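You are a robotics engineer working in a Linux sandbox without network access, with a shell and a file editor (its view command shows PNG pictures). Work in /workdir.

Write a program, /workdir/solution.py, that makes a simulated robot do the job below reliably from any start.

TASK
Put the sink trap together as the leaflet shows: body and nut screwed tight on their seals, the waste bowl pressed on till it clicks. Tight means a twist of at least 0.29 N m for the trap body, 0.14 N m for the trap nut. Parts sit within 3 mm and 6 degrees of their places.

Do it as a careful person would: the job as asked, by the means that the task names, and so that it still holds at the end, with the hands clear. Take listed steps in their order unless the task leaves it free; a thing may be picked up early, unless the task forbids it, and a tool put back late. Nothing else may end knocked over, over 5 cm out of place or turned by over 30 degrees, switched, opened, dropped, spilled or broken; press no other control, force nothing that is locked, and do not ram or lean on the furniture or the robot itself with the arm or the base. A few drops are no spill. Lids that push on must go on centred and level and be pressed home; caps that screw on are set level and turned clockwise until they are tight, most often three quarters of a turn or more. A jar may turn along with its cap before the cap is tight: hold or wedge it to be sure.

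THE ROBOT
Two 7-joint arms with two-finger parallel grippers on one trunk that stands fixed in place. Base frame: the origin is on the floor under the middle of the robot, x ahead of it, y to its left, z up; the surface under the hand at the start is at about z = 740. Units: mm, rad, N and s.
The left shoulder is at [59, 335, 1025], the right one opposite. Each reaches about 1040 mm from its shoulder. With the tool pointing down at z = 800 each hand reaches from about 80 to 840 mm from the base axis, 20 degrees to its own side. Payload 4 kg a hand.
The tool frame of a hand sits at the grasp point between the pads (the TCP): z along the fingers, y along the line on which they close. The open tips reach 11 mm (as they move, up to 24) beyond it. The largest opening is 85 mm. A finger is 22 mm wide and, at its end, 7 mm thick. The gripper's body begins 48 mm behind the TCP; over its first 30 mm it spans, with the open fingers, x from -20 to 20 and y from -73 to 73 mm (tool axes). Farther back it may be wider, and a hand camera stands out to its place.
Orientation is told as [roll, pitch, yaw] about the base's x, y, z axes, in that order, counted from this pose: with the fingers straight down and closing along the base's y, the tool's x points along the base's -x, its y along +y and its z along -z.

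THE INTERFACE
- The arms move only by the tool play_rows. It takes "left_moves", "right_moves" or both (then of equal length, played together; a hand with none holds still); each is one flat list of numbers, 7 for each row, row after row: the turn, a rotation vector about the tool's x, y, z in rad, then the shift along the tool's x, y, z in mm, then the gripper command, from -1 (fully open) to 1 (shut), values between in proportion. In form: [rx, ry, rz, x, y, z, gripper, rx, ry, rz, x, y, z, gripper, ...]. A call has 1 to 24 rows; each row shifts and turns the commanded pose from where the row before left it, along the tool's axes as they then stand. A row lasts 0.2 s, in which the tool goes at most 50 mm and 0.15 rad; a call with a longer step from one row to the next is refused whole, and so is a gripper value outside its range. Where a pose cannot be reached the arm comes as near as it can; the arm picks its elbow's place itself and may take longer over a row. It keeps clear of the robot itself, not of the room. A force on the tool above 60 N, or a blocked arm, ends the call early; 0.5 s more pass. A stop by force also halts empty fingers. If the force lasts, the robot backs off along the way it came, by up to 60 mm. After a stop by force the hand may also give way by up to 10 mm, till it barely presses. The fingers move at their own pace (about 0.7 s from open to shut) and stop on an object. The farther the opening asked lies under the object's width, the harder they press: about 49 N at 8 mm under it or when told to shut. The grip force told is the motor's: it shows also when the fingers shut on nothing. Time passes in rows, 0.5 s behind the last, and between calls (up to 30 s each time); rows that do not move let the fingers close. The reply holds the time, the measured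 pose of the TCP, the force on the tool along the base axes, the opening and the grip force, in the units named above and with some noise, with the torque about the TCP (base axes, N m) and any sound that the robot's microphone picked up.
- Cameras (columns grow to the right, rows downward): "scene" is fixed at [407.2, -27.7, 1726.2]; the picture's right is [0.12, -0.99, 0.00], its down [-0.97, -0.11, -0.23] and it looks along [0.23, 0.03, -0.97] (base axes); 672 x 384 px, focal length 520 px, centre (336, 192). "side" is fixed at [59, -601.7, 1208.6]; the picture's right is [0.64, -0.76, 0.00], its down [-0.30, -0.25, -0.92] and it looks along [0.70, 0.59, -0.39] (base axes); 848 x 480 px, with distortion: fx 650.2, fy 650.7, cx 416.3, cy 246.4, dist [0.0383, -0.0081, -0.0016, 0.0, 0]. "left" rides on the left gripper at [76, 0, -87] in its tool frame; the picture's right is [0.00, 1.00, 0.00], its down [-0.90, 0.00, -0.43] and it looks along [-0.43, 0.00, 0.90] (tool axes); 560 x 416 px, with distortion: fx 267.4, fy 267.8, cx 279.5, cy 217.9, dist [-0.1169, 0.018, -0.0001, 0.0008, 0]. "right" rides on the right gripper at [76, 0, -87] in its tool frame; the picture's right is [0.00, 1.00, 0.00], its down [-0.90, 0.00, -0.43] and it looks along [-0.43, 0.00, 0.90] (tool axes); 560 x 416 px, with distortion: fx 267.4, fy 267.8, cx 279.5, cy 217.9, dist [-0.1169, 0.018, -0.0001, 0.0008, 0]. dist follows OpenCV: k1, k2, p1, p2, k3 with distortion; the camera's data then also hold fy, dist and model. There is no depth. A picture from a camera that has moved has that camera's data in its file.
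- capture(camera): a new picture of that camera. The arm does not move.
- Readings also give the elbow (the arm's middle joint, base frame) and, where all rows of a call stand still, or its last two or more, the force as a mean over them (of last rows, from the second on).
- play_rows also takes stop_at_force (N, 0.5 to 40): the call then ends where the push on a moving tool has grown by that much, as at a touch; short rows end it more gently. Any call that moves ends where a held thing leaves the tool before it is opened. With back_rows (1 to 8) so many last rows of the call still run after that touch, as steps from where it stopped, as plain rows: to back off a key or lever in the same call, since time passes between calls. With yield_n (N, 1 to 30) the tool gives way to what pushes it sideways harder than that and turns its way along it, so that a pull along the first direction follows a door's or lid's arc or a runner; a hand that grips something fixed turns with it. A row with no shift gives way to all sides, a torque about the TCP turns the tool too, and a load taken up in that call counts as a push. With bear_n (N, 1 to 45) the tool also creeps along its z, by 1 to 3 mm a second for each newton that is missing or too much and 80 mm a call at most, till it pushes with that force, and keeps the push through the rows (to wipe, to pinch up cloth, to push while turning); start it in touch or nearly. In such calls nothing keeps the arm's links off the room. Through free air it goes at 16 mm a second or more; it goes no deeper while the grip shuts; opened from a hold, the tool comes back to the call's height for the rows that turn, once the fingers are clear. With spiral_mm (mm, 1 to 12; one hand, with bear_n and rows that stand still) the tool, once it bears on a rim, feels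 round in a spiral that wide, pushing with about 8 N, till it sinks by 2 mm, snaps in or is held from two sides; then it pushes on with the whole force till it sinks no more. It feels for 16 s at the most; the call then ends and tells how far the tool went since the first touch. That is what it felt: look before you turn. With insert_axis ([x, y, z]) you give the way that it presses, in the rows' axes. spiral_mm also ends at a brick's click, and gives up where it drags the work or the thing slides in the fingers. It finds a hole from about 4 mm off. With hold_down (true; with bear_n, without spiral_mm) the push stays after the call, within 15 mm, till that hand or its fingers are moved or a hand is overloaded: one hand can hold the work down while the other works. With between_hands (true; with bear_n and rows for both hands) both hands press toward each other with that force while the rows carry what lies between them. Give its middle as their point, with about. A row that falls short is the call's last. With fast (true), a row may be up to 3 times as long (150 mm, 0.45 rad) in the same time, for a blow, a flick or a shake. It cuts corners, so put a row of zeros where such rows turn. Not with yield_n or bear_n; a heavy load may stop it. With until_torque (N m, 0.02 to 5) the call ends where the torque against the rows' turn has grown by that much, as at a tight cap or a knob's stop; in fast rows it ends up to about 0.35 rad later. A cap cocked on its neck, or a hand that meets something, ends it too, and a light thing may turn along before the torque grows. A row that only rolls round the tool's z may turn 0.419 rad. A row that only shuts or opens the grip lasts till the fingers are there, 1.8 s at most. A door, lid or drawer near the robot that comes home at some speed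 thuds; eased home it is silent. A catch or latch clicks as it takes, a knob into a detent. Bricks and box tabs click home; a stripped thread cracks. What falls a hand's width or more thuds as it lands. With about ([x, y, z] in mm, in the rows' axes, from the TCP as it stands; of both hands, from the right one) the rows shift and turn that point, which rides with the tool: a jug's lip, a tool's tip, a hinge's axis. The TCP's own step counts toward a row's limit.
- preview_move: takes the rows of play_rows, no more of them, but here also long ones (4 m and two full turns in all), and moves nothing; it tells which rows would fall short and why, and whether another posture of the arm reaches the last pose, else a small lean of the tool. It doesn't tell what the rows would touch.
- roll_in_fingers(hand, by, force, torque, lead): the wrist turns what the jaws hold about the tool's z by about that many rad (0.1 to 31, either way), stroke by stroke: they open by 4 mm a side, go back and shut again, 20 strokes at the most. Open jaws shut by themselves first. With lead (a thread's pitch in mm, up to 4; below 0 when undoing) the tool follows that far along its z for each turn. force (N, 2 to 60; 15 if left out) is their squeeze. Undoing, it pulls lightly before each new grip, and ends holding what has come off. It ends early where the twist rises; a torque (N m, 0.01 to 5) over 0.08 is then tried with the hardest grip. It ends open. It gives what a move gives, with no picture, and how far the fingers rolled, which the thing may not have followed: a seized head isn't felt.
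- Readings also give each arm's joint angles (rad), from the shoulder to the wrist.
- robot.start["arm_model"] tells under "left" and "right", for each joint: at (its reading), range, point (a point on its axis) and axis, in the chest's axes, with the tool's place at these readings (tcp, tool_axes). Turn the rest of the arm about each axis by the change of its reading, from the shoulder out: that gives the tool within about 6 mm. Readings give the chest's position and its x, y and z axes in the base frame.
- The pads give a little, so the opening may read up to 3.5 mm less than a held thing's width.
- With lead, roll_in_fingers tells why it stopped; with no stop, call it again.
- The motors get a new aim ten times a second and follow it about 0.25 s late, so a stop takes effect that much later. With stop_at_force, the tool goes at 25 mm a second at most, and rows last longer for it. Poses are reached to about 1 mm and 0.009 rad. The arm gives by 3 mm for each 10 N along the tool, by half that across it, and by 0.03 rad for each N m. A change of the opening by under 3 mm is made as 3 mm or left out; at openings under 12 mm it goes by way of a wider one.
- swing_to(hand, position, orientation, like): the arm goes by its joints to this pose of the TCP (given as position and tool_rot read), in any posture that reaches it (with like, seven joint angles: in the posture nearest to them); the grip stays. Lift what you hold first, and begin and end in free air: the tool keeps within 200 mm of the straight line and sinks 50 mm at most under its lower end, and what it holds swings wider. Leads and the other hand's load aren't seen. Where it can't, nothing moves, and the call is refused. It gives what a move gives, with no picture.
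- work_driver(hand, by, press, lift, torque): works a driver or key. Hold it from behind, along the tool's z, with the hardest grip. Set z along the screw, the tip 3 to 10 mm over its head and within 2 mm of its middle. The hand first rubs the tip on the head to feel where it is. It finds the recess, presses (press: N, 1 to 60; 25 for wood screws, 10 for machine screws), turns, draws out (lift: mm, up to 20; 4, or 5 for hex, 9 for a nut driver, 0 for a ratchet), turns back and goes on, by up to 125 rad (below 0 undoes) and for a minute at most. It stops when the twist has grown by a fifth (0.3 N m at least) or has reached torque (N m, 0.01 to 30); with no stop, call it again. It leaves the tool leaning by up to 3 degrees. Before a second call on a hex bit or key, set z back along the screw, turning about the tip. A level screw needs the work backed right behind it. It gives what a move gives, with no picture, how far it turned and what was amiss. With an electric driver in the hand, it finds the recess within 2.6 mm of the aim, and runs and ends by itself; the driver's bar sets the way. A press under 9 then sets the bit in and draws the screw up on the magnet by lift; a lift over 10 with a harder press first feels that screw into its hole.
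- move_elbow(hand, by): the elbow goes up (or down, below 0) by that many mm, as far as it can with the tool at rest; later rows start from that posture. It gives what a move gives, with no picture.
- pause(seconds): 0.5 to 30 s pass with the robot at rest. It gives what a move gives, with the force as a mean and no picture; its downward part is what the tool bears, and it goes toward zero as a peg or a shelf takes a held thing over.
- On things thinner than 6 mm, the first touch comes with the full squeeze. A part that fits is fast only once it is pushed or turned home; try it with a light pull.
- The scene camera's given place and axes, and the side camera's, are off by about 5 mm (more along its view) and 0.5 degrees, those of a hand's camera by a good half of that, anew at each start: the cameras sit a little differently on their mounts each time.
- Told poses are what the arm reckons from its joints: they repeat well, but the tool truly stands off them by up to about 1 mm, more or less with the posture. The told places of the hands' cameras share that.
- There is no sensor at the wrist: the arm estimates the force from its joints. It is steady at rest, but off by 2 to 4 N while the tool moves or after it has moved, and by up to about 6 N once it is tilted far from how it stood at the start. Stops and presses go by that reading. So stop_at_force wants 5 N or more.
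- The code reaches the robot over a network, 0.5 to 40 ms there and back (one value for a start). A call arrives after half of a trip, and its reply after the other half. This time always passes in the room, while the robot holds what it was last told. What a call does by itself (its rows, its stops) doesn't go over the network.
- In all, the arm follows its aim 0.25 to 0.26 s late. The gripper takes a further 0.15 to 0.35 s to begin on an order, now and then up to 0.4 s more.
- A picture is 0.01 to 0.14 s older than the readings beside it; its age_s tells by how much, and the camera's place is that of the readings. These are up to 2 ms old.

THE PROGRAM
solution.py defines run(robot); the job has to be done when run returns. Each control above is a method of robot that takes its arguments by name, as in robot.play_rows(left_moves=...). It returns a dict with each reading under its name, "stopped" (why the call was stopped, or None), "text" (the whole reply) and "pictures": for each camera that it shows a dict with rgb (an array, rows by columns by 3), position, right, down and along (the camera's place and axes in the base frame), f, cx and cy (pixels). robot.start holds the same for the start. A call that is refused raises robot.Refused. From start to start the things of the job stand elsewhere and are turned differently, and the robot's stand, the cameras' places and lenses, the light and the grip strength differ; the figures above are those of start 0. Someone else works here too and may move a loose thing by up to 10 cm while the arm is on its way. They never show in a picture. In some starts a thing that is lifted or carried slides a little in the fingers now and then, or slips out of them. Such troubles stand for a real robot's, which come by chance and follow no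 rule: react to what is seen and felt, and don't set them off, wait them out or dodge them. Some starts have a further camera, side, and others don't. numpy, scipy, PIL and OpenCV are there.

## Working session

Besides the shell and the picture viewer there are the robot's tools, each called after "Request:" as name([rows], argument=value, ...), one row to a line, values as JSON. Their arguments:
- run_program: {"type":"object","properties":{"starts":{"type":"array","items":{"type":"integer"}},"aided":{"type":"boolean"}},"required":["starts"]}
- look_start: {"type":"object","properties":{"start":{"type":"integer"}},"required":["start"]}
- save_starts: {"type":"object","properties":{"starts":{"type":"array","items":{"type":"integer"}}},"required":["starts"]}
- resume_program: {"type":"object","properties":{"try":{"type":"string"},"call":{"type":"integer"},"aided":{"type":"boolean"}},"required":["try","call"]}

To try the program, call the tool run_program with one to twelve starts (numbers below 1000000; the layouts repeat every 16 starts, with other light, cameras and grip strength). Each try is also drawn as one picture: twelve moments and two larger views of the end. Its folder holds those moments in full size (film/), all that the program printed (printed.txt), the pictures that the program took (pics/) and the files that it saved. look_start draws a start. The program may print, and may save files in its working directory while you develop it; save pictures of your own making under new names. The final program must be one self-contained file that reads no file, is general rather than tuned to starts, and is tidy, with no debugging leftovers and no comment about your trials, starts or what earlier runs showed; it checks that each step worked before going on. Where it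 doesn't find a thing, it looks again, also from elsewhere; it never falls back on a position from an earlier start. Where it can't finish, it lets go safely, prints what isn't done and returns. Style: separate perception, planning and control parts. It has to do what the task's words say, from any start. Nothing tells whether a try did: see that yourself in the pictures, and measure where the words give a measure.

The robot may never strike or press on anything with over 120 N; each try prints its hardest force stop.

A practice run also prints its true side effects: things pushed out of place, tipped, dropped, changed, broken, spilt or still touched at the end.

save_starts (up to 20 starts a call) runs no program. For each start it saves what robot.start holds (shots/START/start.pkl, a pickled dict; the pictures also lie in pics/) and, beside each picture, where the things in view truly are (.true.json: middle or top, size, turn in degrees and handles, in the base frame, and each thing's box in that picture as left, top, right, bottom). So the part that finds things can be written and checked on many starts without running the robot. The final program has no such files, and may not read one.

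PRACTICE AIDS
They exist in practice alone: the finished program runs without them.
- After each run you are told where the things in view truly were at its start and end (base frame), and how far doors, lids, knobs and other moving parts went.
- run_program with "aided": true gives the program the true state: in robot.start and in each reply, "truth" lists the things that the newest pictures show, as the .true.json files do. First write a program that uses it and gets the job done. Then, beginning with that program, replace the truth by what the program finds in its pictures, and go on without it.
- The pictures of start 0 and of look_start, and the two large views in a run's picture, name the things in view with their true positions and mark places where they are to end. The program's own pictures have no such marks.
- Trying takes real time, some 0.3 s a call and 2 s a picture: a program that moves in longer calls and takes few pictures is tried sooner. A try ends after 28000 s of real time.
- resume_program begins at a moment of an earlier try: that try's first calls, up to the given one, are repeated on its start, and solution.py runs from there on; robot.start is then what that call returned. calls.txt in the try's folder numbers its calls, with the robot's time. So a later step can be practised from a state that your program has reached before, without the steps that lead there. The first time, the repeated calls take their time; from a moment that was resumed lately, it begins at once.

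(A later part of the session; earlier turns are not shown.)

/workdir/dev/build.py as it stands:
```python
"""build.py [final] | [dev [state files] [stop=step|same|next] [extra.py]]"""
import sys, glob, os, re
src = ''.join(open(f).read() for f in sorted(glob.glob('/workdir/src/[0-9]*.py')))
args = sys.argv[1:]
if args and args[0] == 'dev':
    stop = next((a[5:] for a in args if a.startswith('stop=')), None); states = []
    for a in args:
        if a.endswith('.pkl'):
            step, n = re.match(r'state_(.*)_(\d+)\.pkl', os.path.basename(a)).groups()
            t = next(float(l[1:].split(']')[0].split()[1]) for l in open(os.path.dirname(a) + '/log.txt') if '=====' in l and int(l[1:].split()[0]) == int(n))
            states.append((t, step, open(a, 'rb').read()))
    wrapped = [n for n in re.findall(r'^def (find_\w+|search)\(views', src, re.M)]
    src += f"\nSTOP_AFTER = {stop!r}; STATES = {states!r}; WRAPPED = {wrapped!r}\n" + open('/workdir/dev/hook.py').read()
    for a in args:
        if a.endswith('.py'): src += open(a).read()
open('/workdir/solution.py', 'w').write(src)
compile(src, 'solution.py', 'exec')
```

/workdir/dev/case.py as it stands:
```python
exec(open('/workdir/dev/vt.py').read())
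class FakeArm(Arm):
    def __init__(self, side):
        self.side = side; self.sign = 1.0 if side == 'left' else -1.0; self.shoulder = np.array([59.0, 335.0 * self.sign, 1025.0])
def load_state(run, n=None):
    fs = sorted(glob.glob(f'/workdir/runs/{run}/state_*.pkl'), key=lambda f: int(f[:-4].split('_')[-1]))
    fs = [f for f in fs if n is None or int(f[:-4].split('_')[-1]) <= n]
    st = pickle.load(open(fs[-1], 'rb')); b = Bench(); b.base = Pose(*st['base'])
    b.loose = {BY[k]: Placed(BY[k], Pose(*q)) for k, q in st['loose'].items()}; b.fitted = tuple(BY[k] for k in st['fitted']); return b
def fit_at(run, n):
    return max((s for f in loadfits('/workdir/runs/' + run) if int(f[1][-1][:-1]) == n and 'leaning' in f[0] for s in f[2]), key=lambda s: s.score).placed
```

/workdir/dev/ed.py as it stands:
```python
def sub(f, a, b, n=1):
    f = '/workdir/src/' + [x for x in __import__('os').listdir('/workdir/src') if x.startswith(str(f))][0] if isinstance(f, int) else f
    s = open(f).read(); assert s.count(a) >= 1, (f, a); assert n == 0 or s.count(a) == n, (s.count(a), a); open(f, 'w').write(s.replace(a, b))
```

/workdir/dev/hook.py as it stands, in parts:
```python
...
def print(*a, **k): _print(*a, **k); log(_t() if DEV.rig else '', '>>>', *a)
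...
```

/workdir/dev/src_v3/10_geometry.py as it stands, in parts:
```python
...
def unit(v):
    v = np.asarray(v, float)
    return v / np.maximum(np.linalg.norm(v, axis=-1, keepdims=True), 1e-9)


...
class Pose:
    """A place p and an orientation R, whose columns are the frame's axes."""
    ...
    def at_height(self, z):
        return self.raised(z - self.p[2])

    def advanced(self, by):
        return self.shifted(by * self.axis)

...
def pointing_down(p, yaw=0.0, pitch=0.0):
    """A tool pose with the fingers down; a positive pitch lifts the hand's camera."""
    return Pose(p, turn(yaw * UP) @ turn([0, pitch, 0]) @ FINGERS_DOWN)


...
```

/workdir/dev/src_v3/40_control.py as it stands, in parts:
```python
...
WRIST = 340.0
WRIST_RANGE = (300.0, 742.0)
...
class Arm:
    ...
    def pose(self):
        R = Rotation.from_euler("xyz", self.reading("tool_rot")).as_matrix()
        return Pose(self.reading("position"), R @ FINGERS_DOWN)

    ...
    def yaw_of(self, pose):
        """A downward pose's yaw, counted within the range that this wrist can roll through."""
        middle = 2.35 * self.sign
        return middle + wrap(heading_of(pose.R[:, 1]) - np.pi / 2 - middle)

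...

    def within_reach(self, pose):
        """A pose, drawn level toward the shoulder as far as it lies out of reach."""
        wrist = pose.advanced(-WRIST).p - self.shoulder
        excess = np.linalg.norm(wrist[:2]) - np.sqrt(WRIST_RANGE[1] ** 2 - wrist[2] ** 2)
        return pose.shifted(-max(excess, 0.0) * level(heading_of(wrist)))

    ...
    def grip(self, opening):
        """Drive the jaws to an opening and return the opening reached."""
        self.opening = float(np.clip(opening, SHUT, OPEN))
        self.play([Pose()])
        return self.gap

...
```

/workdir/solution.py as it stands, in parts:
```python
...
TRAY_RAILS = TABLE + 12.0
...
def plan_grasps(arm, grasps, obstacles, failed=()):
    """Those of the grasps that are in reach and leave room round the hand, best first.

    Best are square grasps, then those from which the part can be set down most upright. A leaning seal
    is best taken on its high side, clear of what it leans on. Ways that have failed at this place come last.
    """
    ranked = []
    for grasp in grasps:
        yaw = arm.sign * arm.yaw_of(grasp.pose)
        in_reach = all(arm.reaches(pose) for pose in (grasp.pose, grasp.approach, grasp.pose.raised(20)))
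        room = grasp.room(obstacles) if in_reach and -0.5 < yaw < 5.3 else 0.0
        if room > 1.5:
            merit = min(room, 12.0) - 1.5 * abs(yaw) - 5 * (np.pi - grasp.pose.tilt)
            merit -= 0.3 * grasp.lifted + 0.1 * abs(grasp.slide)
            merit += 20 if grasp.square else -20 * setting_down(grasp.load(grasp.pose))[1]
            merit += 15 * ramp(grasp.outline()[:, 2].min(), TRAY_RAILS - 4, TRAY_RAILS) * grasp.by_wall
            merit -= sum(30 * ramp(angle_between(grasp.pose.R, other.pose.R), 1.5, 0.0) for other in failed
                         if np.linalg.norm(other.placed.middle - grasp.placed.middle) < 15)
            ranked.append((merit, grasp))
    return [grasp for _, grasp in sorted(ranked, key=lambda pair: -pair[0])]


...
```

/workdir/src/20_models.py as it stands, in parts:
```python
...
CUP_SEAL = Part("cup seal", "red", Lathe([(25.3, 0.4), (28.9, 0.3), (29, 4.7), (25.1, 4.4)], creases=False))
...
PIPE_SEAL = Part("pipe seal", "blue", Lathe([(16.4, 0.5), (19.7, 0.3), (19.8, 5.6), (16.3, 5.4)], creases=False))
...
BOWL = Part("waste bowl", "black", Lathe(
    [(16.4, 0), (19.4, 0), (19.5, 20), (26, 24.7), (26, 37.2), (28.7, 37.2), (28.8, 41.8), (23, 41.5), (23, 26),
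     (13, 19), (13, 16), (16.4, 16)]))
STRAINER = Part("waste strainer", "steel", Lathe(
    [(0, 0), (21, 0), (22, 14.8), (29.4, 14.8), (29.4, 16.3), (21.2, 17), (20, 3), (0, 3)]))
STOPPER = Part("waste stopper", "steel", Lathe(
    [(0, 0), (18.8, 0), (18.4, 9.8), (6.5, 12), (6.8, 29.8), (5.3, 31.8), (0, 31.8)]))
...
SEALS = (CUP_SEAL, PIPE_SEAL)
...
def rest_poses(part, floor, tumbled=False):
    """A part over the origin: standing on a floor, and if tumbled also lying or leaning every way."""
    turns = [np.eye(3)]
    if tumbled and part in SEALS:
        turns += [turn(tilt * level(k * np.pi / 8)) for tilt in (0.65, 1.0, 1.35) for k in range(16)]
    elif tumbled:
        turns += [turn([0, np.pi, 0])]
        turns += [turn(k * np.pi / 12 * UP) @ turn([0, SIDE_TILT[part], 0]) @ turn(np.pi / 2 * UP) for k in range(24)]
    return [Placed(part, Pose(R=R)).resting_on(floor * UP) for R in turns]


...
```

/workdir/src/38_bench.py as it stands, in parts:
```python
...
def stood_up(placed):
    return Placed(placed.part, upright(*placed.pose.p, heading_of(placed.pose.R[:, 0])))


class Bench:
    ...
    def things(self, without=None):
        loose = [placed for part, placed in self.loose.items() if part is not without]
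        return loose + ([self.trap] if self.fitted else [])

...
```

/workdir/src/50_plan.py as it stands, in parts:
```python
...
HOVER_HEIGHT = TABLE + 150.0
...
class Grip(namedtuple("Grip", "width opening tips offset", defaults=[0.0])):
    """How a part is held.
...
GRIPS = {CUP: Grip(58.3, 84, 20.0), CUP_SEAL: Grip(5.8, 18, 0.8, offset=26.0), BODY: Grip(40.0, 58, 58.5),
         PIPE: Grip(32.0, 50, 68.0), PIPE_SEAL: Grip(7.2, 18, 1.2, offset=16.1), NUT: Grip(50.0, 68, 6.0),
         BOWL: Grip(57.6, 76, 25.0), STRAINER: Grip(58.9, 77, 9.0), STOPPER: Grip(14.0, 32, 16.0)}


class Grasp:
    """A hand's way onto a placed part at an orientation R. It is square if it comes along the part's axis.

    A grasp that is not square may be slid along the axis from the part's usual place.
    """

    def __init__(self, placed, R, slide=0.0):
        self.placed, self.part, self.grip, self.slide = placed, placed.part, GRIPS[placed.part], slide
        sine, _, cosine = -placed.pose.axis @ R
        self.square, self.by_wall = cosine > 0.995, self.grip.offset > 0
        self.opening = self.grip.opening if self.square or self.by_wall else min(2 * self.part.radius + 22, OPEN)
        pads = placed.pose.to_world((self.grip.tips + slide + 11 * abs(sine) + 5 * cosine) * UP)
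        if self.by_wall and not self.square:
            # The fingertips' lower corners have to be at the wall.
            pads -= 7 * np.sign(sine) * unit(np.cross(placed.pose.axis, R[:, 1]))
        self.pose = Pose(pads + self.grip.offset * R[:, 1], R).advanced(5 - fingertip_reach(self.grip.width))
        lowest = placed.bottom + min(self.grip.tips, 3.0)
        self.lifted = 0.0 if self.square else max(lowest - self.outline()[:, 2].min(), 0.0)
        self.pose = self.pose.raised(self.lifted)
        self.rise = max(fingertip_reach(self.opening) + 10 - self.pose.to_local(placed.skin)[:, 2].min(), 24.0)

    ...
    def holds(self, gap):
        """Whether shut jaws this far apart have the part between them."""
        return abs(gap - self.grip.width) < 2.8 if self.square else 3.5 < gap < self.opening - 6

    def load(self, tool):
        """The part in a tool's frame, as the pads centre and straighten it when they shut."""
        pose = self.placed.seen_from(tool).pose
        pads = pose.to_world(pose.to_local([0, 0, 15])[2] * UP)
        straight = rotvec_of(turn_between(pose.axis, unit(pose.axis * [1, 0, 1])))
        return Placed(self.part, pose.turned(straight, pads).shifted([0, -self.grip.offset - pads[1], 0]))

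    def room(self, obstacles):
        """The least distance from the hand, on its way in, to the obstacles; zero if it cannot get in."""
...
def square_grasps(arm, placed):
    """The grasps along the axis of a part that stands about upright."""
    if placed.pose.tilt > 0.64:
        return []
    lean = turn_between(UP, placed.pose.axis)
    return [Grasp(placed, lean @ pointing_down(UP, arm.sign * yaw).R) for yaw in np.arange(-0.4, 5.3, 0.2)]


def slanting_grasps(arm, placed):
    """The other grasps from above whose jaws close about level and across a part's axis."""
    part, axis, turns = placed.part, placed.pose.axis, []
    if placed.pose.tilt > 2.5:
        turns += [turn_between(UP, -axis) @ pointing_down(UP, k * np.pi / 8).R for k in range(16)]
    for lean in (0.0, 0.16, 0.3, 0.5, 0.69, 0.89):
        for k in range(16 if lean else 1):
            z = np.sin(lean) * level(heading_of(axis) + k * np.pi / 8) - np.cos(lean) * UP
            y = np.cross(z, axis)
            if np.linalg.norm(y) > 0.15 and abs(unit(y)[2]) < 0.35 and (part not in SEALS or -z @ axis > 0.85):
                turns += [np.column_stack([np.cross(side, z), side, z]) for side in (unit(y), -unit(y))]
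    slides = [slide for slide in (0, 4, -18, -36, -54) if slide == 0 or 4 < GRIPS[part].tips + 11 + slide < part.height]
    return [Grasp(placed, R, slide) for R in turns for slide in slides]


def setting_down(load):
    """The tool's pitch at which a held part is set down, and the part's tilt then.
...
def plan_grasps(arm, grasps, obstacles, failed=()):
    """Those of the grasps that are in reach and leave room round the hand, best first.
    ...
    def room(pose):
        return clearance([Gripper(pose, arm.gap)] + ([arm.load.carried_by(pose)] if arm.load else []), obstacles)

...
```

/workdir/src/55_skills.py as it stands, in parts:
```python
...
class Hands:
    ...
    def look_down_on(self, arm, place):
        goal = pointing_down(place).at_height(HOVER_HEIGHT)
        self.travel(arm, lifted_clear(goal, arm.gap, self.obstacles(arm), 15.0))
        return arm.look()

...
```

```bash
cd /workdir; cat runs/045_start32/log.txt | cut -c1-260 | head -90
```

```text
[106  196.4] ===== fit_cup_seal
[109  198.1]   and_rider 108l,109r 0.4s: trap 0.79 [418.5   0.4 739.9] tilt0.0 err[-0.5  0.4 -0.1] tt0 || seal 0.00 [427.    1.4 775.8] tilt19.6 err[-15.5 -17.2   9.1] tt80
[119  212.3]   search 115l,117l,119l 3.3s: seal 0.51 [445.5  16.6 767.5] tilt72.3 err[ 5.3  0.  -0.8] tt80 || seal 0.29 [428.6  32.7 772.9] tilt73.7 err[-11.8  16.2   4.5] tt80
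[119  212.3]   d_leaning 115l,117l,119l 0.2s: seal 0.71 [439.2  17.1 770.4] tilt79.5 err[-0.9  0.5  1.9] tt80
[119  212.3]   d_leaning 115l,117l,119l 0.3s: seal 0.44 [435.5  25.7 770.8] tilt73.4 err[-4.8  9.3  2.5] tt80
[121  216.8]   find_near 121l 0.1s: trap 0.80 [418.7   0.3 740. ] tilt0.0 err[-0.3  0.3 -0. ] tt0
[137  240.1]   search 133l,135l,137l 3.4s: seal 0.84 [393.6 -27.4 758.4] tilt41.5 err[-0.2  0.7 -0.9] tt42 || seal 0.47 [394.  -27.  758.3] tilt43.1 err[-2.5 -0.4 -1. ] tt42
[137  240.1]   d_leaning 133l,135l,137l 0.3s: seal 0.82 [393.6 -27.4 758.1] tilt41.3 err[-0.3  0.7 -1.1] tt42
[137  240.1]   d_leaning 133l,135l,137l 0.2s: seal 0.36 [394.  -27.1 758.2] tilt43.3 err[-2.6 -0.4 -1.1] tt42
[143  248.3]   search 139l,141l,143l 3.7s: seal 0.83 [393.3 -27.5 759.2] tilt41.8 err[-0.5  0.6 -0. ] tt42 || seal 0.35 [391.8 -29.3 767. ] tilt73.0 err[-5.3 -3.   6.7] tt42
[143  248.3]   d_leaning 139l,141l,143l 0.3s: seal 0.81 [393.1 -27.3 760.1] tilt42.0 err[-0.7  0.8  0.8] tt42
[143  248.3]   d_leaning 139l,141l,143l 0.2s: seal 0.35 [393.9 -26.8 761.3] tilt75.0 err[-3.1 -0.8  0.9] tt42
[148  261.1]   find_near 148l 0.0s: seal 0.79 [393.6 -27.4 760. ] tilt42.0 err[-0.3  0.7  0.8] tt42
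[151  264.7] TROUBLE the jaws did not shut on the cup seal as they should
[151  264.7] >>> fit cup seal: the jaws did not shut on the cup seal as they should
[159  274.6]   find_near 159l 0.1s: trap 0.82 [359.2 -59.3 739.9] tilt0.0 err[ 0.2  0.7 -0.1] tt0
[171  292.8] ===== fit_cup_seal
[177  298.1]   search 173l,175l,177l 2.7s: seal 0.58 [451.5  10.4 767.3] tilt40.4 err[2.2 1.7 1.1] tt90 || seal 0.35 [467.3  14.8 762.4] tilt59.5 err[19.   5.9 -4.4] tt90
[177  298.1]   d_leaning 173l,175l,177l 0.2s: seal 0.30 [450.2  10.6 768.7] tilt40.3 err[0.9 1.9 2.5] tt90
[177  298.1]   d_leaning 173l,175l,177l 0.2s: seal 0.30 [462.4  17.2 767.1] tilt60.1 err[14.1  8.4  0.3] tt90
[209  344.1]   search 183l,185r,187l,189r,191l,193r,195l,197r,199l,201r,203l,205r,207l,209r 36.3s: seal 0.84 [452.   13.9 771. ] tilt89.9 err[-0.1  2.9  3. ] tt90 || seal 0.81 [448.3   9.2 770.3] tilt90.8 err[0.5 0.3 2.3] tt90
[216  382.3]   search 212l,214l,216l 2.9s: seal 0.39 [454.1  12.7 766.6] tilt76.8 err[ 6.1  3.9 -0.9] tt90 || seal 0.37 [446.1  24.3 769.9] tilt76.4 err[-2.  15.6  2.4] tt90
[216  382.3]   d_leaning 212l,214l,216l 0.2s: seal 0.41 [452.4  14.3 769.3] tilt76.6 err[4.3 5.4 1.8] tt90
[216  382.3]   d_leaning 212l,214l,216l 0.2s: seal 0.41 [450.8  18.2 768.4] tilt76.1 err[2.7 9.5 1. ] tt90
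[222  390.1]   search 218l,220l,222l 2.8s: seal 0.37 [453.9  13.5 766.6] tilt75.6 err[ 5.9  4.6 -0.8] tt90 || seal 0.36 [448.2  21.5 768.6] tilt76.8 err[ 0.1 12.8  1.1] tt90
[222  390.1]   d_leaning 218l,220l,222l 0.2s: seal 0.39 [452.9  13.7 769. ] tilt76.2 err[4.9 4.8 1.5] tt90
[222  390.1]   d_leaning 218l,220l,222l 0.2s: seal 0.40 [451.6  15.7 768.7] tilt76.8 err[3.6 6.9 1.2] tt90
[228  397.9]   search 224l,226l,228l 3.2s: seal 0.77 [448.    9.4 768.9] tilt90.3 err[0.1 0.5 0.9] tt90 || seal 0.38 [448.6  20.2 768.2] tilt77.7 err[ 0.5 11.5  0.7] tt90
[228  397.9]   d_leaning 224l,226l,228l 0.2s: seal 0.76 [447.7   9.3 769.7] tilt89.8 err[-0.2  0.3  1.7] tt90
[228  397.9]   d_leaning 224l,226l,228l 0.2s: seal 0.42 [451.3  13.5 769.4] tilt79.1 err[3.3 4.6 1.9] tt90
[230  402.7]   find_near 230l 0.1s: trap 0.81 [420.5  -0.2 740. ] tilt0.0 err[-0.5 -0.2 -0. ] tt0
[246  425.1]   search 242l,244l,246l 3.7s: seal 0.90 [452.2  11.5 770. ] tilt90.1 err[0.1 0.5 2. ] tt90 || seal 0.41 [452.1   8.2 762.6] tilt64.5 err[ 3.8 -0.4 -4.4] tt90
[246  425.1]   d_leaning 242l,244l,246l 0.2s: seal 0.89 [452.   11.5 770.3] tilt90.2 err[-0.1  0.5  2.2] tt90
[246  425.1]   d_leaning 242l,244l,246l 0.2s: seal 0.35 [452.6  13.9 769.3] tilt76.3 err[4.6 5.  1.9] tt90
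[246  425.1] TROUBLE there is no way to take the cup seal
[246  425.1] >>> fit cup seal: there is no way to take the cup seal
[252  434.5]   find_near 252l 0.1s: trap 0.81 [335.1   0.5 739.9] tilt0.0 err[ 0.1  0.5 -0.1] tt0
[263  451.6] ===== fit_cup_seal
[269  457.0]   search 265l,267l,269l 2.9s: seal 0.36 [454.1  12.3 770.9] tilt76.3 err[6.  3.6 3.5] tt90 || seal 0.11 [462.5  13.9 771.1] tilt57.9 err[14.4  4.6  4.3] tt90
[269  457.0]   d_leaning 265l,267l,269l 0.2s: seal 0.40 [452.2  14.5 769.5] tilt76.3 err[4.2 5.6 2.1] tt90
[269  457.0]   d_leaning 265l,267l,269l 0.2s: seal 0.38 [454.6  12.  771.2] tilt73.4 err[6.5 3.1 3.8] tt90
[301  504.0]   search 275l,277r,279l,281r,283l,285r,287l,289r,291l,293r,295l,297r,299l,301r 36.4s: seal 0.79 [448.1   9.  771.2] tilt90.4 err[0.2 0.  3.2] tt90 || seal 0.20 [444.2  22.8 770.3] tilt88.2 err[-3.5 13.4  2.4] tt90
[308  542.2]   search 304l,306l,308l 2.7s: seal 0.36 [454.2  12.  771.1] tilt75.8 err[6.1 3.3 3.7] tt90 || seal 0.26 [449.5   6.9 762.4] tilt58.8 err[ 1.  -1.7 -4.4] tt90
[308  542.2]   d_leaning 304l,306l,308l 0.2s: seal 0.39 [452.6  13.6 769.4] tilt76.5 err[4.6 4.7 2. ] tt90
[308  542.2]   d_leaning 304l,306l,308l 0.2s: seal 0.39 [453.2  14.9 769.4] tilt74.2 err[5.2 6.1 2. ] tt90
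[314  550.0]   search 310l,312l,314l 3.3s: seal 0.42 [450.9  15.7 772.3] tilt75.2 err[2.9 6.9 5. ] tt90 || seal 0.36 [456.3  15.1 765.9] tilt72.3 err[ 8.3  6.2 -1.4] tt90
[314  550.0]   d_leaning 310l,312l,314l 0.2s: seal 0.42 [452.3  14.7 770.1] tilt75.1 err[4.3 5.8 2.7] tt90
[314  550.0]   d_leaning 310l,312l,314l 0.2s: seal 0.43 [451.4  13.6 770. ] tilt78.0 err[3.4 4.7 2.5] tt90
[320  557.9]   search 316l,318l,320l 3.0s: seal 0.39 [458.4  13.1 763. ] tilt71.0 err[10.3  4.2 -4.2] tt90 || seal 0.38 [450.6  19.3 766.1] tilt76.0 err[ 2.6 10.4 -1.3] tt90
[320  557.9]   d_leaning 316l,318l,320l 0.2s: seal 0.38 [452.3  12.5 768.8] tilt78.7 err[4.4 3.5 1.2] tt90
[320  557.9]   d_leaning 316l,318l,320l 0.2s: seal 0.39 [453.2  13.9 769.6] tilt74.8 err[5.2 4.9 2.2] tt90
[320  557.9] TROUBLE the cup seal was not found
[320  557.9] >>> fit cup seal: the cup seal was not found
[325  565.5] ===== fit_cup_seal
[331  576.1]   and_rider 330l,331r 0.4s: trap 0.80 [420.1   0.9 739.9] tilt0.0 err[ 0.1  0.9 -0.1] tt0 || seal 0.00 [428.8   3.8 776.6] tilt20.3 err[-21.8  -6.8  10.8] tt90
[340  588.9]   search 336l,338l,340l 3.1s: seal 0.30 [464.2  14.  762.8] tilt62.4 err[16.1  4.9 -4.1] tt90 || seal 0.16 [445.5  33.1 770.5] tilt65.2 err[-2.9 24.4  3.5] tt90
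[340  588.9]   d_leaning 336l,338l,340l 0.2s: seal 0.31 [458.2  14.7 766.4] tilt68.8 err[10.2  5.7 -0.7] tt90
[340  588.9]   d_leaning 336l,338l,340l 0.2s: seal 0.15 [450.8  26.8 769.9] tilt65.0 err[ 2.5 18.1  2.9] tt90
[372  634.9]   search 346l,348r,350l,352r,354l,356r,358l,360r,362l,364r,366l,368r,370l,372r 34.8s: seal 0.81 [448.3   9.2 769.6] tilt90.7 err[0.4 0.3 1.6] tt90 || seal 0.20 [444.2  23.2 770.6] tilt88.2 err[-3.5 13.8  2.7] tt90
[379  673.1]   search 375l,377l,379l 2.4s: seal 0.38 [454.6  12.1 766.7] tilt76.1 err[ 6.6  3.3 -0.7] tt90 || seal 0.37 [450.7  19.3 766.3] tilt76.5 err[ 2.5 10.6 -1.2] tt90
[379  673.1]   d_leaning 375l,377l,379l 0.2s: seal 0.40 [451.4  14.3 770.7] tilt77.0 err[3.4 5.4 3.2] tt90
[379  673.1]   d_leaning 375l,377l,379l 0.2s: seal 0.41 [451.1  13.4 770.4] tilt78.6 err[3.2 4.5 2.9] tt90
[385  680.4]   search 381l,383l,385l 2.5s: seal 0.43 [450.7  16.1 772.5] tilt75.4 err[2.7 7.3 5.1] tt90 || seal 0.37 [456.2  15.6 765.4] tilt72.5 err[ 8.2  6.7 -1.9] tt90
[385  680.4]   d_leaning 381l,383l,385l 0.2s: seal 0.41 [453.9  12.4 770. ] tilt75.2 err[5.8 3.5 2.6] tt90
[385  680.4]   d_leaning 381l,383l,385l 0.2s: seal 0.44 [450.5  12.5 769.6] tilt81.2 err[2.5 3.7 2. ] tt90
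[391  687.6]   search 387l,389l,391l 2.4s: seal 0.43 [454.2  13.1 766.4] tilt75.6 err[ 6.2  4.3 -1. ] tt90 || seal 0.26 [451.6  11.3 767.8] tilt33.1 err[2.8 1.7 1.8] tt90
[391  687.6]   d_leaning 387l,389l,391l 0.2s: seal 0.42 [453.2  14.  768.7] tilt75.8 err[5.1 5.1 1.3] tt90
[391  687.6]   d_leaning 387l,389l,391l 0.2s: seal 0.12 [445.9   8.6 777.3] tilt53.0 err[-2.5 -0.4 10.7] tt90
[391  687.6] TROUBLE the cup seal was not found
[391  687.6] >>> fit cup seal: the cup seal was not found
[396  694.6] ===== fit_cup_seal
[402  704.8]   and_rider 401l,402r 0.3s: trap 0.79 [420.2   0.8 739.9] tilt0.0 err[ 0.2  0.8 -0.1] tt0 || seal 0.00 [428.8   4.9 781.3] tilt19.9 err[-22.   -5.1  15.5] tt90
[411  717.7]   search 407l,409l,411l 2.6s: seal 0.29 [462.3  14.8 764.4] tilt62.8 err[14.2  5.7 -2.5] tt90 || seal 0.16 [441.   32.5 769.8] tilt72.2 err[-7.3 24.   2.5] tt90
[411  717.7]   d_leaning 407l,409l,411l 0.2s: seal 0.31 [457.6  15.5 765.3] tilt69.7 err[ 9.6  6.5 -1.9] tt90
[411  717.7]   d_leaning 407l,409l,411l 0.2s: seal 0.18 [447.2  25.5 773.5] tilt68.6 err[-1.  16.8  6.4] tt90
[443  763.0]   search 417l,419r,421l,423r,425l,427r,429l,431r,433l,435r,437l,439r,441l,443r 30.4s: seal 0.83 [448.    9.2 771. ] tilt90.7 err[0.1 0.3 2.9] tt90 || seal 0.22 [444.3  22.9 772. ] tilt88.5 err[-3.5 13.5  4. ] tt90
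[450  801.0]   search 446l,448l,450l 2.4s: seal 0.38 [454.7  12.3 768.8] tilt75.6 err[6.5 3.6 1.3] tt90 || seal 0.37 [447.   23.1 768. ] tilt76.5 err[-1.1 14.4  0.6] tt90
[450  801.0]   d_leaning 446l,448l,450l 0.2s: seal 0.40 [451.2  14.8 771.6] tilt75.8 err[3.2 5.9 4.2] tt90
[450  801.0]   d_leaning 446l,448l,450l 0.2s: seal 0.40 [449.9  18.1 770.2] tilt76.2 err[1.8 9.3 2.7] tt90
[456  808.4]   search 452l,454l,456l 2.7s: seal 0.78 [448.5   9.4 768.5] tilt90.0 err[0.6 0.4 0.5] tt90 || seal 0.35 [444.7  24.9 771.8] tilt77.2 err[-3.4 16.2  4.3] tt90
[456  808.4]   d_leaning 452l,454l,456l 0.2s: seal 0.77 [447.9   9.3 769.1] tilt90.2 err[0.1 0.3 1.1] tt90
[456  808.4]   d_leaning 452l,454l,456l 0.2s: seal 0.40 [449.6  18.9 769.3] tilt76.8 err[ 1.5 10.1  1.8] tt90
[458  812.6]   find_near 458l 0.0s: trap 0.80 [419.6   1.2 739.8] tilt0.0 err[-0.4  1.2 -0.2] tt0
[475  835.5]   search 471l,473l,475l 3.1s: seal 0.91 [452.8  12.  769.7] tilt90.0 err[-0.3  0.9  0.7] tt90 || seal 0.42 [452.9   8.6 762.5] tilt63.4 err[ 3.5 -0.  -5.5] tt90
[475  835.5]   d_leaning 471l,473l,475l 0.2s: seal 0.90 [452.7  11.9 769.7] tilt90.0 err[-0.4  0.9  0.7] tt90
[475  835.5]   d_leaning 471l,473l,475l 0.2s: seal 0.35 [453.4  14.2 768.9] tilt75.8 err[4.4 5.4 0.5] tt90
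[475  835.5] TROUBLE there is no way to take the cup seal
[475  835.5] >>> fit cup seal: there is no way to take the cup seal
[481  844.2]   find_near 481l 0.0s: trap 0.81 [334.7   0.3 739.9] tilt0.0 err[-0.3  0.3 -0.1] tt0
[494  863.0] ===== fit_cup_seal
```

```bash
cd /workdir; cut -c1-230 runs/047_start36/log.txt | grep -v "d_leaning\|search" | head -40; grep -n "out of reach" runs/047_start36/moves.txt | cut -c1-330 | head -5
```

```text
[509  848.0] ===== fit_pipe_seal
[516  852.8]    preview right hand would fall short: row 2 (row 2: joint 4, 7 at its end (1 is at the shoulder); short by 14.0 mm and 0.105 rad; another posture of the arm re
[521  863.6]   find_near 521r 0.0s: seal 0.65 [787.4 -59.1 739.8] tilt0.0 err[ 0.4  0.9 -0.4] tt180
[524  867.1] TROUBLE the jaws did not shut on the pipe seal as they should
[524  867.1] >>> fit pipe seal: the jaws did not shut on the pipe seal as they should
[530  874.0] ===== fit_pipe_seal
[538  880.1]    preview right hand would fall short: row 1, 2 (row 1: joint 4 at its end (1 is at the shoulder); short by 32.0 mm and 0.89 rad; another posture of the arm rea
[539  880.1]    preview right hand would fall short: row 1, 2 (row 1: joint 4 at its end (1 is at the shoulder); short by 25.0 mm and 1.1 rad; another posture of the arm reac
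[540  880.1]    preview right hand would fall short: row 1, 2 (row 1: joint 4 at its end (1 is at the shoulder); short by 32.0 mm and 1.03 rad; another posture of the arm rea
[541  880.1]    preview right hand would fall short: row 1, 2 (row 1: joint 4 at its end (1 is at the shoulder); short by 34.0 mm and 0.908 rad; another posture of the arm re
[542  880.1]    preview right hand would fall short: row 1, 2 (row 1: joint 4 at its end (1 is at the shoulder); short by 23.0 mm and 1.187 rad; another posture of the arm re
[543  880.1]    preview right hand would fall short: row 1, 2 (row 1: joint 4 at its end (1 is at the shoulder); short by 28.0 mm and 1.169 rad; another posture of the arm re
[544  880.1]    preview right hand would fall short: row 1, 2 (row 1: joint 4 at its end (1 is at the shoulder); short by 30.0 mm and 1.1 rad; another posture of the arm reac
[545  880.1]    preview right hand would fall short: row 1 (row 1: joint 4 at its end (1 is at the shoulder); short by 14.0 mm and 0.942 rad; another posture of the arm reach
[546  880.1]    preview right hand would fall short: row 1 (row 1: joint 4 at its end (1 is at the shoulder); short by 24.0 mm and 1.274 rad; another posture of the arm reach
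[547  880.1]    preview right hand would fall short: row 1 (row 1: joint 4 at its end (1 is at the shoulder); short by 25.0 mm and 1.257 rad; another posture of the arm reach
[548  880.1]    preview right hand would fall short: row 1 (row 1: joint 4 at its end (1 is at the shoulder); short by 20.0 mm and 1.274 rad; another posture of the arm reach
[549  880.1]    preview right hand would fall short: row 1 (row 1: joint 4 at its end (1 is at the shoulder); short by 22.0 mm and 1.274 rad; another posture of the arm reach
[552  887.5] TROUBLE the right hand does not reach where it should
[552  887.5] >>> fit pipe seal: the right hand does not reach where it should
[557  892.0] ===== fit_pipe_seal
[565  912.9]   find_near 565r 0.0s: seal 0.76 [786.1 -58.9 739.4] tilt0.0 err[ 0.1  1.1 -0.8] tt180
[566  912.9]    preview right hand would fall short: row 1, 2 (row 1: joint 4 at its end (1 is at the shoulder); short by 30.0 mm and 0.873 rad; another posture of the arm re
[567  912.9]    preview right hand would fall short: row 1, 2 (row 1: joint 4 at its end (1 is at the shoulder); short by 32.0 mm and 1.012 rad; another posture of the arm re
[568  912.9]    preview right hand would fall short: row 1, 2 (row 1: joint 4 at its end (1 is at the shoulder); short by 34.0 mm and 0.908 rad; another posture of the arm re
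[569  912.9]    preview right hand would fall short: row 1, 2 (row 1: joint 4 at its end (1 is at the shoulder); short by 30.0 mm and 1.012 rad; another posture of the arm re
[570  912.9]    preview right hand would fall short: row 1, 2 (row 1: joint 4 at its end (1 is at the shoulder); short by 25.0 mm and 1.1 rad; another posture of the arm reac
[571  912.9]    preview right hand would fall short: row 1, 2 (row 1: joint 4 at its end (1 is at the shoulder); short by 29.0 mm and 1.152 rad; another posture of the arm re
[572  912.9]    preview right hand would fall short: row 1 (row 1: joint 4 at its end (1 is at the shoulder); short by 26.0 mm and 1.222 rad; another posture of the arm reach
[573  912.9]    preview right hand would fall short: row 1, 2, 3, 4, 5, 6 (row 1: joint 4 at its end (1 is at the shoulder); short by 20.0 mm and 2.129 rad; another posture o
[574  912.9]    preview right hand would fall short: row 1, 2, 3, 4, 5, 6 (row 1: joint 4 at its end (1 is at the shoulder); short by 18.0 mm and 1.85 rad; another posture of
[575  912.9]    preview right hand would fall short: row 1, 2 (row 1: joint 4 at its end (1 is at the shoulder); short by 23.0 mm and 1.169 rad; another posture of the arm re
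[580  923.3]   find_near 580r 0.0s: seal 0.63 [786.7 -60.4 739.5] tilt0.0 err[ 0.7 -0.4 -0.7] tt180
[583  926.9] TROUBLE the jaws did not shut on the pipe seal as they should
[583  926.9] >>> fit pipe seal: the jaws did not shut on the pipe seal as they should
[589  934.0] ===== fit_pipe_seal
[597  942.1]    preview right hand would fall short: row 1, 2 (row 1: joint 4 at its end (1 is at the shoulder); short by 31.0 mm and 1.047 rad; another posture of the arm re
[598  942.1]    preview right hand would fall short: row 1, 2 (row 1: joint 4 at its end (1 is at the shoulder); short by 33.0 mm and 0.908 rad; another posture of the arm re
[599  942.1]    preview right hand would fall short: row 1, 2 (row 1: joint 4 at its end (1 is at the shoulder); short by 34.0 mm and 0.96 rad; another posture of the arm rea
[600  942.1]    preview right hand would fall short: row 1, 2 (row 1: joint 4 at its end (1 is at the shoulder); short by 30.0 mm and 1.134 rad; another posture of the arm re
21:[552  887.5] play r n24  [726.5, -81.6, 889.9] [0.002, 0.012, -0.26] F[2.0, 0.6, -0.4] T0.04 g17.7  right hand out of reach, approached as far as the arm can: row 9 (row 9: joint 4 at its end (1 is at the shoulder); short by 3.0 mm and 0.07 rad) j[0.346, 1.332, -0.735, 0.035, 0.721, 1.792, 2.51]
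67:[657  979.9] play r n17  [724.8, -82.4, 888.7] [0.007, 0.025, -0.25] F[0.2, 0.5, 0.2] T0.04 g18.0  right hand out of reach, approached as far as the arm can: row 10 (row 10: joint 4 at its end (1 is at the shoulder); short by 3.0 mm and 0.07 rad) j[0.346, 1.316, -0.024, 0.038, 0.005, 1.803, 2.541]
81:[690 1009.1] play r n23  [725.6, -84.1, 889.0] [0.0, 0.016, -0.145] F[0.5, 1.0, -2.0] T0.13 g18.0  right hand out of reach, approached as far as the arm can: row 7 (row 7: joint 4 at its end (1 is at the shoulder); short by 3.0 mm and 0.052 rad) j[0.346, 1.332, -0.574, 0.026, 0.564, 1.801, 2.635]
```

```bash
cd /workdir; cat > /tmp/p1.py <<'EOF'
exec(open('/workdir/dev/ed.py').read())
sub(20, "for tilt in (0.65, 1.0, 1.35) for k in range(16)]", "for tilt in (0.65, 1.0, 1.3, 1.56) for k in range(16)]")
sub(40, '''    def within_reach(self, pose):
        """A pose, drawn level toward the shoulder as far as it lies out of reach."""
        wrist = pose.advanced(-WRIST).p - self.shoulder
        excess = np.linalg.norm(wrist[:2]) - np.sqrt(WRIST_RANGE[1] ** 2 - wrist[2] ** 2)
''', '''    def within_reach(self, pose, spare=0.0):
        """A pose, drawn level toward the shoulder until it is in reach with something to spare."""
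        wrist = pose.advanced(-WRIST).p - self.shoulder
        excess = np.linalg.norm(wrist[:2]) + spare - np.sqrt(WRIST_RANGE[1] ** 2 - wrist[2] ** 2)
''')
sub(55, '''        goal = pointing_down(place).at_height(HOVER_HEIGHT)
''', '''        goal = arm.within_reach(pointing_down(place).at_height(HOVER_HEIGHT), spare=20.0)
''')
sub(50, '''         BOWL: Grip(57.6, 76, 25.0), STRAINER: Grip(58.9, 77, 9.0), STOPPER: Grip(14.0, 32, 16.0)}
''', '''         BOWL: Grip(57.6, 76, 25.0), STRAINER: Grip(58.9, 77, 9.0), STOPPER: Grip(14.0, 32, 16.0)}
EDGEWISE_GRIPS = {CUP_SEAL: Grip(58.0, 80, -8.0), PIPE_SEAL: Grip(39.5, 62, -8.0)}
''')
sub(50, '''    A grasp that is not square may be slid along the axis from the part's usual place.
''', '''    A grasp that is not square may be slid along the axis from the part's usual place. A seal that
    stands edgewise to the hand is taken across its whole width.
''')
sub(50, '''        self.placed, self.part, self.grip, self.slide = placed, placed.part, GRIPS[placed.part], slide
        sine, _, cosine = -placed.pose.axis @ R
''', '''        self.placed, self.part, self.slide = placed, placed.part, slide
        sine, _, cosine = -placed.pose.axis @ R
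        self.grip = (EDGEWISE_GRIPS if self.part in SEALS and cosine < 0.85 else GRIPS)[self.part]
''')
sub(50, "lowest = placed.bottom + min(self.grip.tips, 3.0)", "lowest = placed.bottom + min(abs(self.grip.tips), 3.0)")
sub(50, "else 3.5 < gap < self.opening - 6", "else 1.5 < gap < self.opening - 6")
sub(50, "            if np.linalg.norm(y) > 0.15 and abs(unit(y)[2]) < 0.35 and (part not in SEALS or -z @ axis > 0.85):", "            if np.linalg.norm(y) > 0.15 and abs(unit(y)[2]) < 0.35:")
EOF
python3 /tmp/p1.py; ls runs/045_start32/state*; cat > dev/c4.py <<'EOF'
exec(open('/workdir/dev/case.py').read())
for run, n, side in (('045_start32', 119, 'left'), ('045_start32', 143, 'left'), ('045_start32', 246, 'left'), ('044_start36', 504, 'right'), ('044_start37', 150, 'left')):
    b = load_state(run); pl = fit_at(run, n); arm = FakeArm(side); t0 = time.time()
    if n == 246: b.base = Pose([335, 0, 740])
    if n == 143: b.base = Pose([359, -59, 740])
    if n == 119: b.base = Pose([419, 0, 740])
    if pl.pose.tilt < 0.08: pl = stood_up(pl)
    C = square_grasps(arm, pl) + slanting_grasps(arm, pl); t1 = time.time()
    G = plan_grasps(arm, C, b.things(pl.part)); print(run, pl.part.name, round(pl.pose.tilt, 2), pl.middle, len(C), len(G), round(t1 - t0, 1), round(time.time() - t1, 1))
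    for g in G[:5]: print('   ', g.square, g.by_wall, 'lean', round(np.pi - g.pose.tilt, 2), 'yaw', round(arm.yaw_of(g.pose), 2), 'slide', g.slide, 'lifted', round(g.lifted, 1), 'room', round(g.room(b.things(pl.part)), 1), np.round(setting_down(g.load(g.pose)), 2), g.pose.p)
EOF
python3 dev/build.py; python3 dev/c4.py
```

```text
runs/045_start32/state_fit_cup_seal_106.pkl
runs/045_start32/state_fit_cup_seal_171.pkl
runs/045_start32/state_fit_cup_seal_263.pkl
runs/045_start32/state_fit_cup_seal_325.pkl
runs/045_start32/state_fit_cup_seal_396.pkl
runs/045_start32/state_fit_cup_seal_494.pkl
runs/045_start32/state_fit_cup_seal_583.pkl
runs/045_start32/state_fit_cup_seal_645.pkl
045_start32 cup seal 1.39 [441.05  18.49 770.85] 98 96 0.0 0.2
    False True lean 0.89 yaw 0.67 slide 0 lifted 0.0 room 1.9 [-0.5  0. ] [444.16  53.97 777.68]
    False False lean 0.69 yaw 0.67 slide 0 lifted 0.0 room 16.8 [-0.7  0. ] [448.73  24.51 782.12]
    False False lean 0.69 yaw 0.6 slide 0 lifted 0.0 room 14.9 [-0.7   0.07] [446.27  27.06 782.18]
    False False lean 0.69 yaw 0.73 slide 0 lifted 0.0 room 16.1 [-0.7   0.07] [450.62  21.51 782.18]
    False False lean 0.5 yaw 0.67 slide 0 lifted 0.0 room 16.2 [-0.7   0.19] [447.55  23.59 783.8 ]
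045_start32 cup seal 0.73 [394.25 -26.24 761.85] 100 87 0.0 0.2
    False True lean 0.3 yaw 0.76 slide 0 lifted 0.0 room 18.1 [-0.43  0.  ] [387.89   3.63 781.39]
    False True lean 0.3 yaw 0.95 slide 0 lifted 0.0 room 16.6 [-0.47  0.  ] [384.95  -0.94 786.11]
    False True lean 0.3 yaw 1.07 slide 0 lifted 0.0 room 15.7 [-0.55  0.  ] [383.61  -5.19 789.34]
    False True lean 0.5 yaw 0.76 slide 0 lifted 0.0 room 17.0 [-0.23  0.  ] [389.63   5.29 778.58]
    False True lean 0.3 yaw 3.59 slide 0 lifted 0.0 room 16.1 [0.55 0.  ] [414.8  -37.85 789.34]
045_start32 cup seal 1.57 [449.91  10.45 770.25] 94 89 0.0 0.2
    False False lean 0.69 yaw 0.46 slide 0 lifted 0.0 room 11.6 [0.9  0.05] [442.51   2.84 781.41]
    False False lean 0.5 yaw 0.46 slide 0 lifted 0.0 room 12.2 [0.9  0.17] [442.17   6.61 782.95]
    False False lean 0.5 yaw 0.46 slide 0 lifted 0.0 room 21.9 [0.9  0.22] [443.8    4.45 782.95]
    False False lean 0.3 yaw 0.46 slide 0 lifted 0.0 room 32.6 [0.9  0.37] [444.61   7.83 784.08]
    False False lean 0.3 yaw 0.46 slide 0 lifted 0.0 room 32.5 [0.9 0.4] [444.21   9.45 784.08]
044_start36 pipe seal 0.0 [787.26 -58.62 742.54] 189 47 0.1 0.1
    False True lean 0.16 yaw 0.39 slide 0 lifted 0.3 room 76.2 [-0.16  0.  ] [784.7  -42.26 767.15]
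    False True lean 0.3 yaw -0.0 slide 0 lifted 0.3 room 72.3 [-0.3  0. ] [788.51 -42.52 767.87]
    False True lean 0.3 yaw 0.39 slide 0 lifted 0.3 room 61.4 [-0.3  0. ] [782.25 -43.27 767.87]
    False True lean 0.3 yaw -0.39 slide 0 lifted 0.3 room 69.1 [-0.3  0. ] [794.58 -44.23 767.87]
    False True lean 0.5 yaw -0.0 slide 0 lifted 0.3 room 63.1 [-0.5  0. ] [784.93 -42.52 767.99]
044_start37 cup seal 0.72 [457.51  33.22 759.97] 100 85 0.0 0.2
    False True lean 0.3 yaw 0.71 slide 0 lifted 0.0 room 19.7 [-0.42  0.  ] [452.76  63.36 779.56]
    False True lean 0.3 yaw 0.9 slide 0 lifted 0.0 room 18.1 [-0.46  0.  ] [449.45  58.86 784.32]
    False True lean 0.3 yaw 1.03 slide 0 lifted 0.0 room 17.4 [-0.54  0.  ] [447.86  54.63 787.56]
    False True lean 0.3 yaw 3.53 slide 0 lifted 0.0 room 15.9 [0.54 0.  ] [477.16  20.34 787.56]
    False True lean 0.3 yaw 3.65 slide 0 lifted 0.0 room 17.0 [0.46 0.  ] [481.58  21.26 784.32]
```

```bash
cd /workdir; cat > /tmp/p1.py <<'EOF'
exec(open('/workdir/dev/ed.py').read())
sub(50, "TRAY_RAILS - 4, TRAY_RAILS) * grasp.by_wall", "TRAY_RAILS - 4, TRAY_RAILS) * (grasp.part in SEALS)")
EOF
python3 /tmp/p1.py; python3 dev/build.py dev stop=same runs/044_start32/state_fit_cup_seal_106.pkl runs/044_start36/state_fit_pipe_seal_509.pkl runs/044_start37/state_fit_cup_seal_98.pkl runs/044_start33/state_fit_nut_458.pkl runs/045_start32/state_fit_cup_seal_171.pkl; grep -o "STATES = \[.\{30\}\|([0-9.]*, 'fit_[a-z_]*'" solution.py; tail -3 runs/045_start32/calls.txt; sed -n '104,110p;168,174p' runs/045_start32/calls.txt | cut -c1-120
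```

```text
STATES = [(196.4, 'fit_cup_seal', b"\x80
(848.0, 'fit_pipe_seal'
(186.5, 'fit_cup_seal'
(771.2, 'fit_nut'
(292.8, 'fit_cup_seal'
747 1308.0 s swing_to
748 1310.1 s play_rows
749 1311.7 s swing_to
104 193.9 s play_rows
105 195.4 s play_rows
106 196.4 s pause
107 198.1 s play_rows
108 198.1 s capture
109 198.1 s capture
110 200.5 s play_rows
168 289.0 s play_rows
169 290.3 s play_rows
170 291.8 s play_rows
171 292.8 s pause
172 294.9 s play_rows
173 294.9 s capture
174 296.8 s play_rows
```

Request:
resume_program(try="045_start32", call=171, aided=true)

```text
start 32: the program ran to its end; ended at 544 s after 142 calls; force stops 0; side effects: none; picture: runs/049_start32/film.png
truly, at the start (base frame, mm): trap cup middle [624.0, -96.0, 767.0], turned -7.0 degrees; cup seal middle [598.0, 141.0, 754.0], turned -92.0 degrees; dip pipe middle [697.0, 123.0, 794.0], turned -92.0 degrees; pipe seal middle [602.0, 237.0, 755.0], turned -92.0 degrees; waste strainer middle [702.0, -248.0, 752.0], turned -96.0 degrees; waste stopper middle [597.0, -332.0, 760.0], turned -96.0 degrees; trap body middle [693.0, 217.0, 781.0], turned -92.0 degrees; trap nut middle [607.0, -236.0, 755.0], turned -96.0 degrees; waste bowl middle [693.0, -339.0, 765.0], turned -96.0 degrees; parts tray middle [650.0, -289.0, 746.0], turned -96.0 degrees; parts tray middle [648.0, 187.0, 746.0], turned -92.0 degrees
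truly, at the end (base frame, mm): trap cup middle [420.0, 0.0, 767.0], turned -26.0 degrees; cup seal middle [420.0, 1.0, 779.0], turned -35.0 degrees; dip pipe middle [697.0, 123.0, 794.0], turned -92.0 degrees; pipe seal middle [602.0, 237.0, 755.0], turned -92.0 degrees; waste strainer middle [702.0, -248.0, 752.0], turned -96.0 degrees; waste stopper middle [597.0, -332.0, 760.0], turned -96.0 degrees; trap body middle [693.0, 217.0, 781.0], turned -92.0 degrees; trap nut middle [607.0, -236.0, 755.0], turned -96.0 degrees; waste bowl middle [693.0, -339.0, 765.0], turned -96.0 degrees; parts tray middle [650.0, -289.0, 746.0], turned -96.0 degrees; parts tray middle [648.0, 187.0, 746.0], turned -92.0 degrees; station foot middle [465.0, -50.0, 525.0], turned -90.0 degrees; drying peg middle [355.0, -295.0, 550.0], turned -90.0 degrees; drying peg middle [355.0, -361.0, 550.0], turned -90.0 degrees; parts tray middle [460.0, -385.0, 512.0], turned -90.0 degrees
```

Request:
resume_program(try="044_start32", call=106, aided=true)

```text
start 32: the program ran to its end; ended at 364 s after 112 calls; force stops 0; side effects: none; picture: runs/050_start32/film.png
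truly, at the start (base frame, mm): trap cup middle [624.0, -96.0, 767.0], turned -7.0 degrees; cup seal middle [598.0, 141.0, 754.0], turned -92.0 degrees; dip pipe middle [697.0, 123.0, 794.0], turned -92.0 degrees; pipe seal middle [602.0, 237.0, 755.0], turned -92.0 degrees; waste strainer middle [702.0, -248.0, 752.0], turned -96.0 degrees; waste stopper middle [597.0, -332.0, 760.0], turned -96.0 degrees; trap body middle [693.0, 217.0, 781.0], turned -92.0 degrees; trap nut middle [607.0, -236.0, 755.0], turned -96.0 degrees; waste bowl middle [693.0, -339.0, 765.0], turned -96.0 degrees; parts tray middle [650.0, -289.0, 746.0], turned -96.0 degrees; parts tray middle [648.0, 187.0, 746.0], turned -92.0 degrees
truly, at the end (base frame, mm): trap cup middle [420.0, 0.0, 767.0], turned -27.0 degrees; cup seal middle [420.0, 1.0, 779.0], turned -82.0 degrees; dip pipe middle [697.0, 123.0, 794.0], turned -92.0 degrees; pipe seal middle [602.0, 237.0, 755.0], turned -92.0 degrees; waste strainer middle [702.0, -248.0, 752.0], turned -96.0 degrees; waste stopper middle [597.0, -332.0, 760.0], turned -96.0 degrees; trap body middle [693.0, 217.0, 781.0], turned -92.0 degrees; trap nut middle [607.0, -236.0, 755.0], turned -96.0 degrees; waste bowl middle [693.0, -339.0, 765.0], turned -96.0 degrees; parts tray middle [650.0, -289.0, 746.0], turned -96.0 degrees; parts tray middle [648.0, 187.0, 746.0], turned -92.0 degrees; station foot middle [465.0, -50.0, 525.0], turned -90.0 degrees; drying peg middle [355.0, -295.0, 550.0], turned -90.0 degrees; drying peg middle [355.0, -361.0, 550.0], turned -90.0 degrees; parts tray middle [460.0, -385.0, 512.0], turned -90.0 degrees
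fit cup seal: the cup seal slipped out of the fingers
```

Request:
resume_program(try="044_start37", call=98, aided=true)

```text
start 37: the program ran to its end; ended at 367 s after 115 calls; force stops 0; side effects: none; picture: runs/051_start37/film.png
truly, at the start (base frame, mm): trap cup middle [596.0, -35.0, 767.0], turned -6.0 degrees; cup seal middle [600.0, 167.0, 754.0], turned -86.0 degrees; dip pipe middle [700.0, 161.0, 794.0], turned -86.0 degrees; pipe seal middle [592.0, 263.0, 755.0], turned -86.0 degrees; waste strainer middle [687.0, -201.0, 752.0], turned -90.0 degrees; waste stopper middle [590.0, -295.0, 760.0], turned -90.0 degrees; trap body middle [685.0, 255.0, 781.0], turned -86.0 degrees; trap nut middle [591.0, -199.0, 755.0], turned -90.0 degrees; waste bowl middle [686.0, -293.0, 765.0], turned -90.0 degrees; parts tray middle [644.0, 219.0, 746.0], turned -86.0 degrees; parts tray middle [639.0, -247.0, 746.0], turned -90.0 degrees; leaflet middle [891.0, 137.0, 873.0], turned -83.0 degrees
truly, at the end (base frame, mm): trap cup middle [420.0, 0.0, 767.0], turned -23.0 degrees; cup seal middle [420.0, 0.0, 779.0], turned -34.0 degrees; dip pipe middle [700.0, 161.0, 794.0], turned -86.0 degrees; pipe seal middle [592.0, 263.0, 755.0], turned -86.0 degrees; waste strainer middle [687.0, -201.0, 752.0], turned -90.0 degrees; waste stopper middle [590.0, -295.0, 760.0], turned -90.0 degrees; trap body middle [685.0, 255.0, 781.0], turned -86.0 degrees; trap nut middle [591.0, -199.0, 755.0], turned -90.0 degrees; waste bowl middle [686.0, -293.0, 765.0], turned -90.0 degrees; parts tray middle [639.0, -247.0, 746.0], turned -90.0 degrees; parts tray middle [644.0, 219.0, 746.0], turned -86.0 degrees
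```

Request:
resume_program(try="044_start36", call=509, aided=true)

```text
start 36: the program ran to its end; ended at 982 s after 81 calls; force stops 0; side effects: none; picture: runs/052_start36/film.png
truly, at the start (base frame, mm): trap cup middle [622.0, 25.0, 767.0], turned -168.0 degrees; cup seal middle [619.0, 204.0, 754.0], turned -77.0 degrees; dip pipe middle [720.0, 213.0, 794.0], turned -77.0 degrees; pipe seal middle [597.0, 297.0, 755.0], turned -77.0 degrees; waste strainer middle [686.0, -174.0, 752.0], turned -91.0 degrees; waste stopper middle [589.0, -267.0, 760.0], turned -91.0 degrees; trap body middle [691.0, 303.0, 781.0], turned -77.0 degrees; trap nut middle [590.0, -171.0, 755.0], turned -91.0 degrees; waste bowl middle [685.0, -266.0, 765.0], turned -91.0 degrees; parts tray middle [638.0, -219.0, 746.0], turned -91.0 degrees; parts tray middle [655.0, 261.0, 746.0], turned -77.0 degrees
truly, at the end (base frame, mm): trap cup middle [420.0, -1.0, 767.0], turned -173.0 degrees; cup seal middle [420.0, -1.0, 779.0], turned -82.0 degrees; dip pipe middle [420.0, -1.0, 861.0], turned 139.0 degrees; pipe seal middle [420.0, -2.0, 858.0], turned 110.0 degrees; waste strainer middle [686.0, -174.0, 752.0], turned -91.0 degrees; waste stopper middle [589.0, -267.0, 760.0], turned -91.0 degrees; trap body middle [420.0, -14.0, 818.0], turned -89.0 degrees; trap nut middle [590.0, -171.0, 755.0], turned -91.0 degrees; waste bowl middle [685.0, -266.0, 765.0], turned -91.0 degrees; parts tray middle [638.0, -219.0, 746.0], turned -91.0 degrees; parts tray middle [655.0, 261.0, 746.0], turned -77.0 degrees
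```

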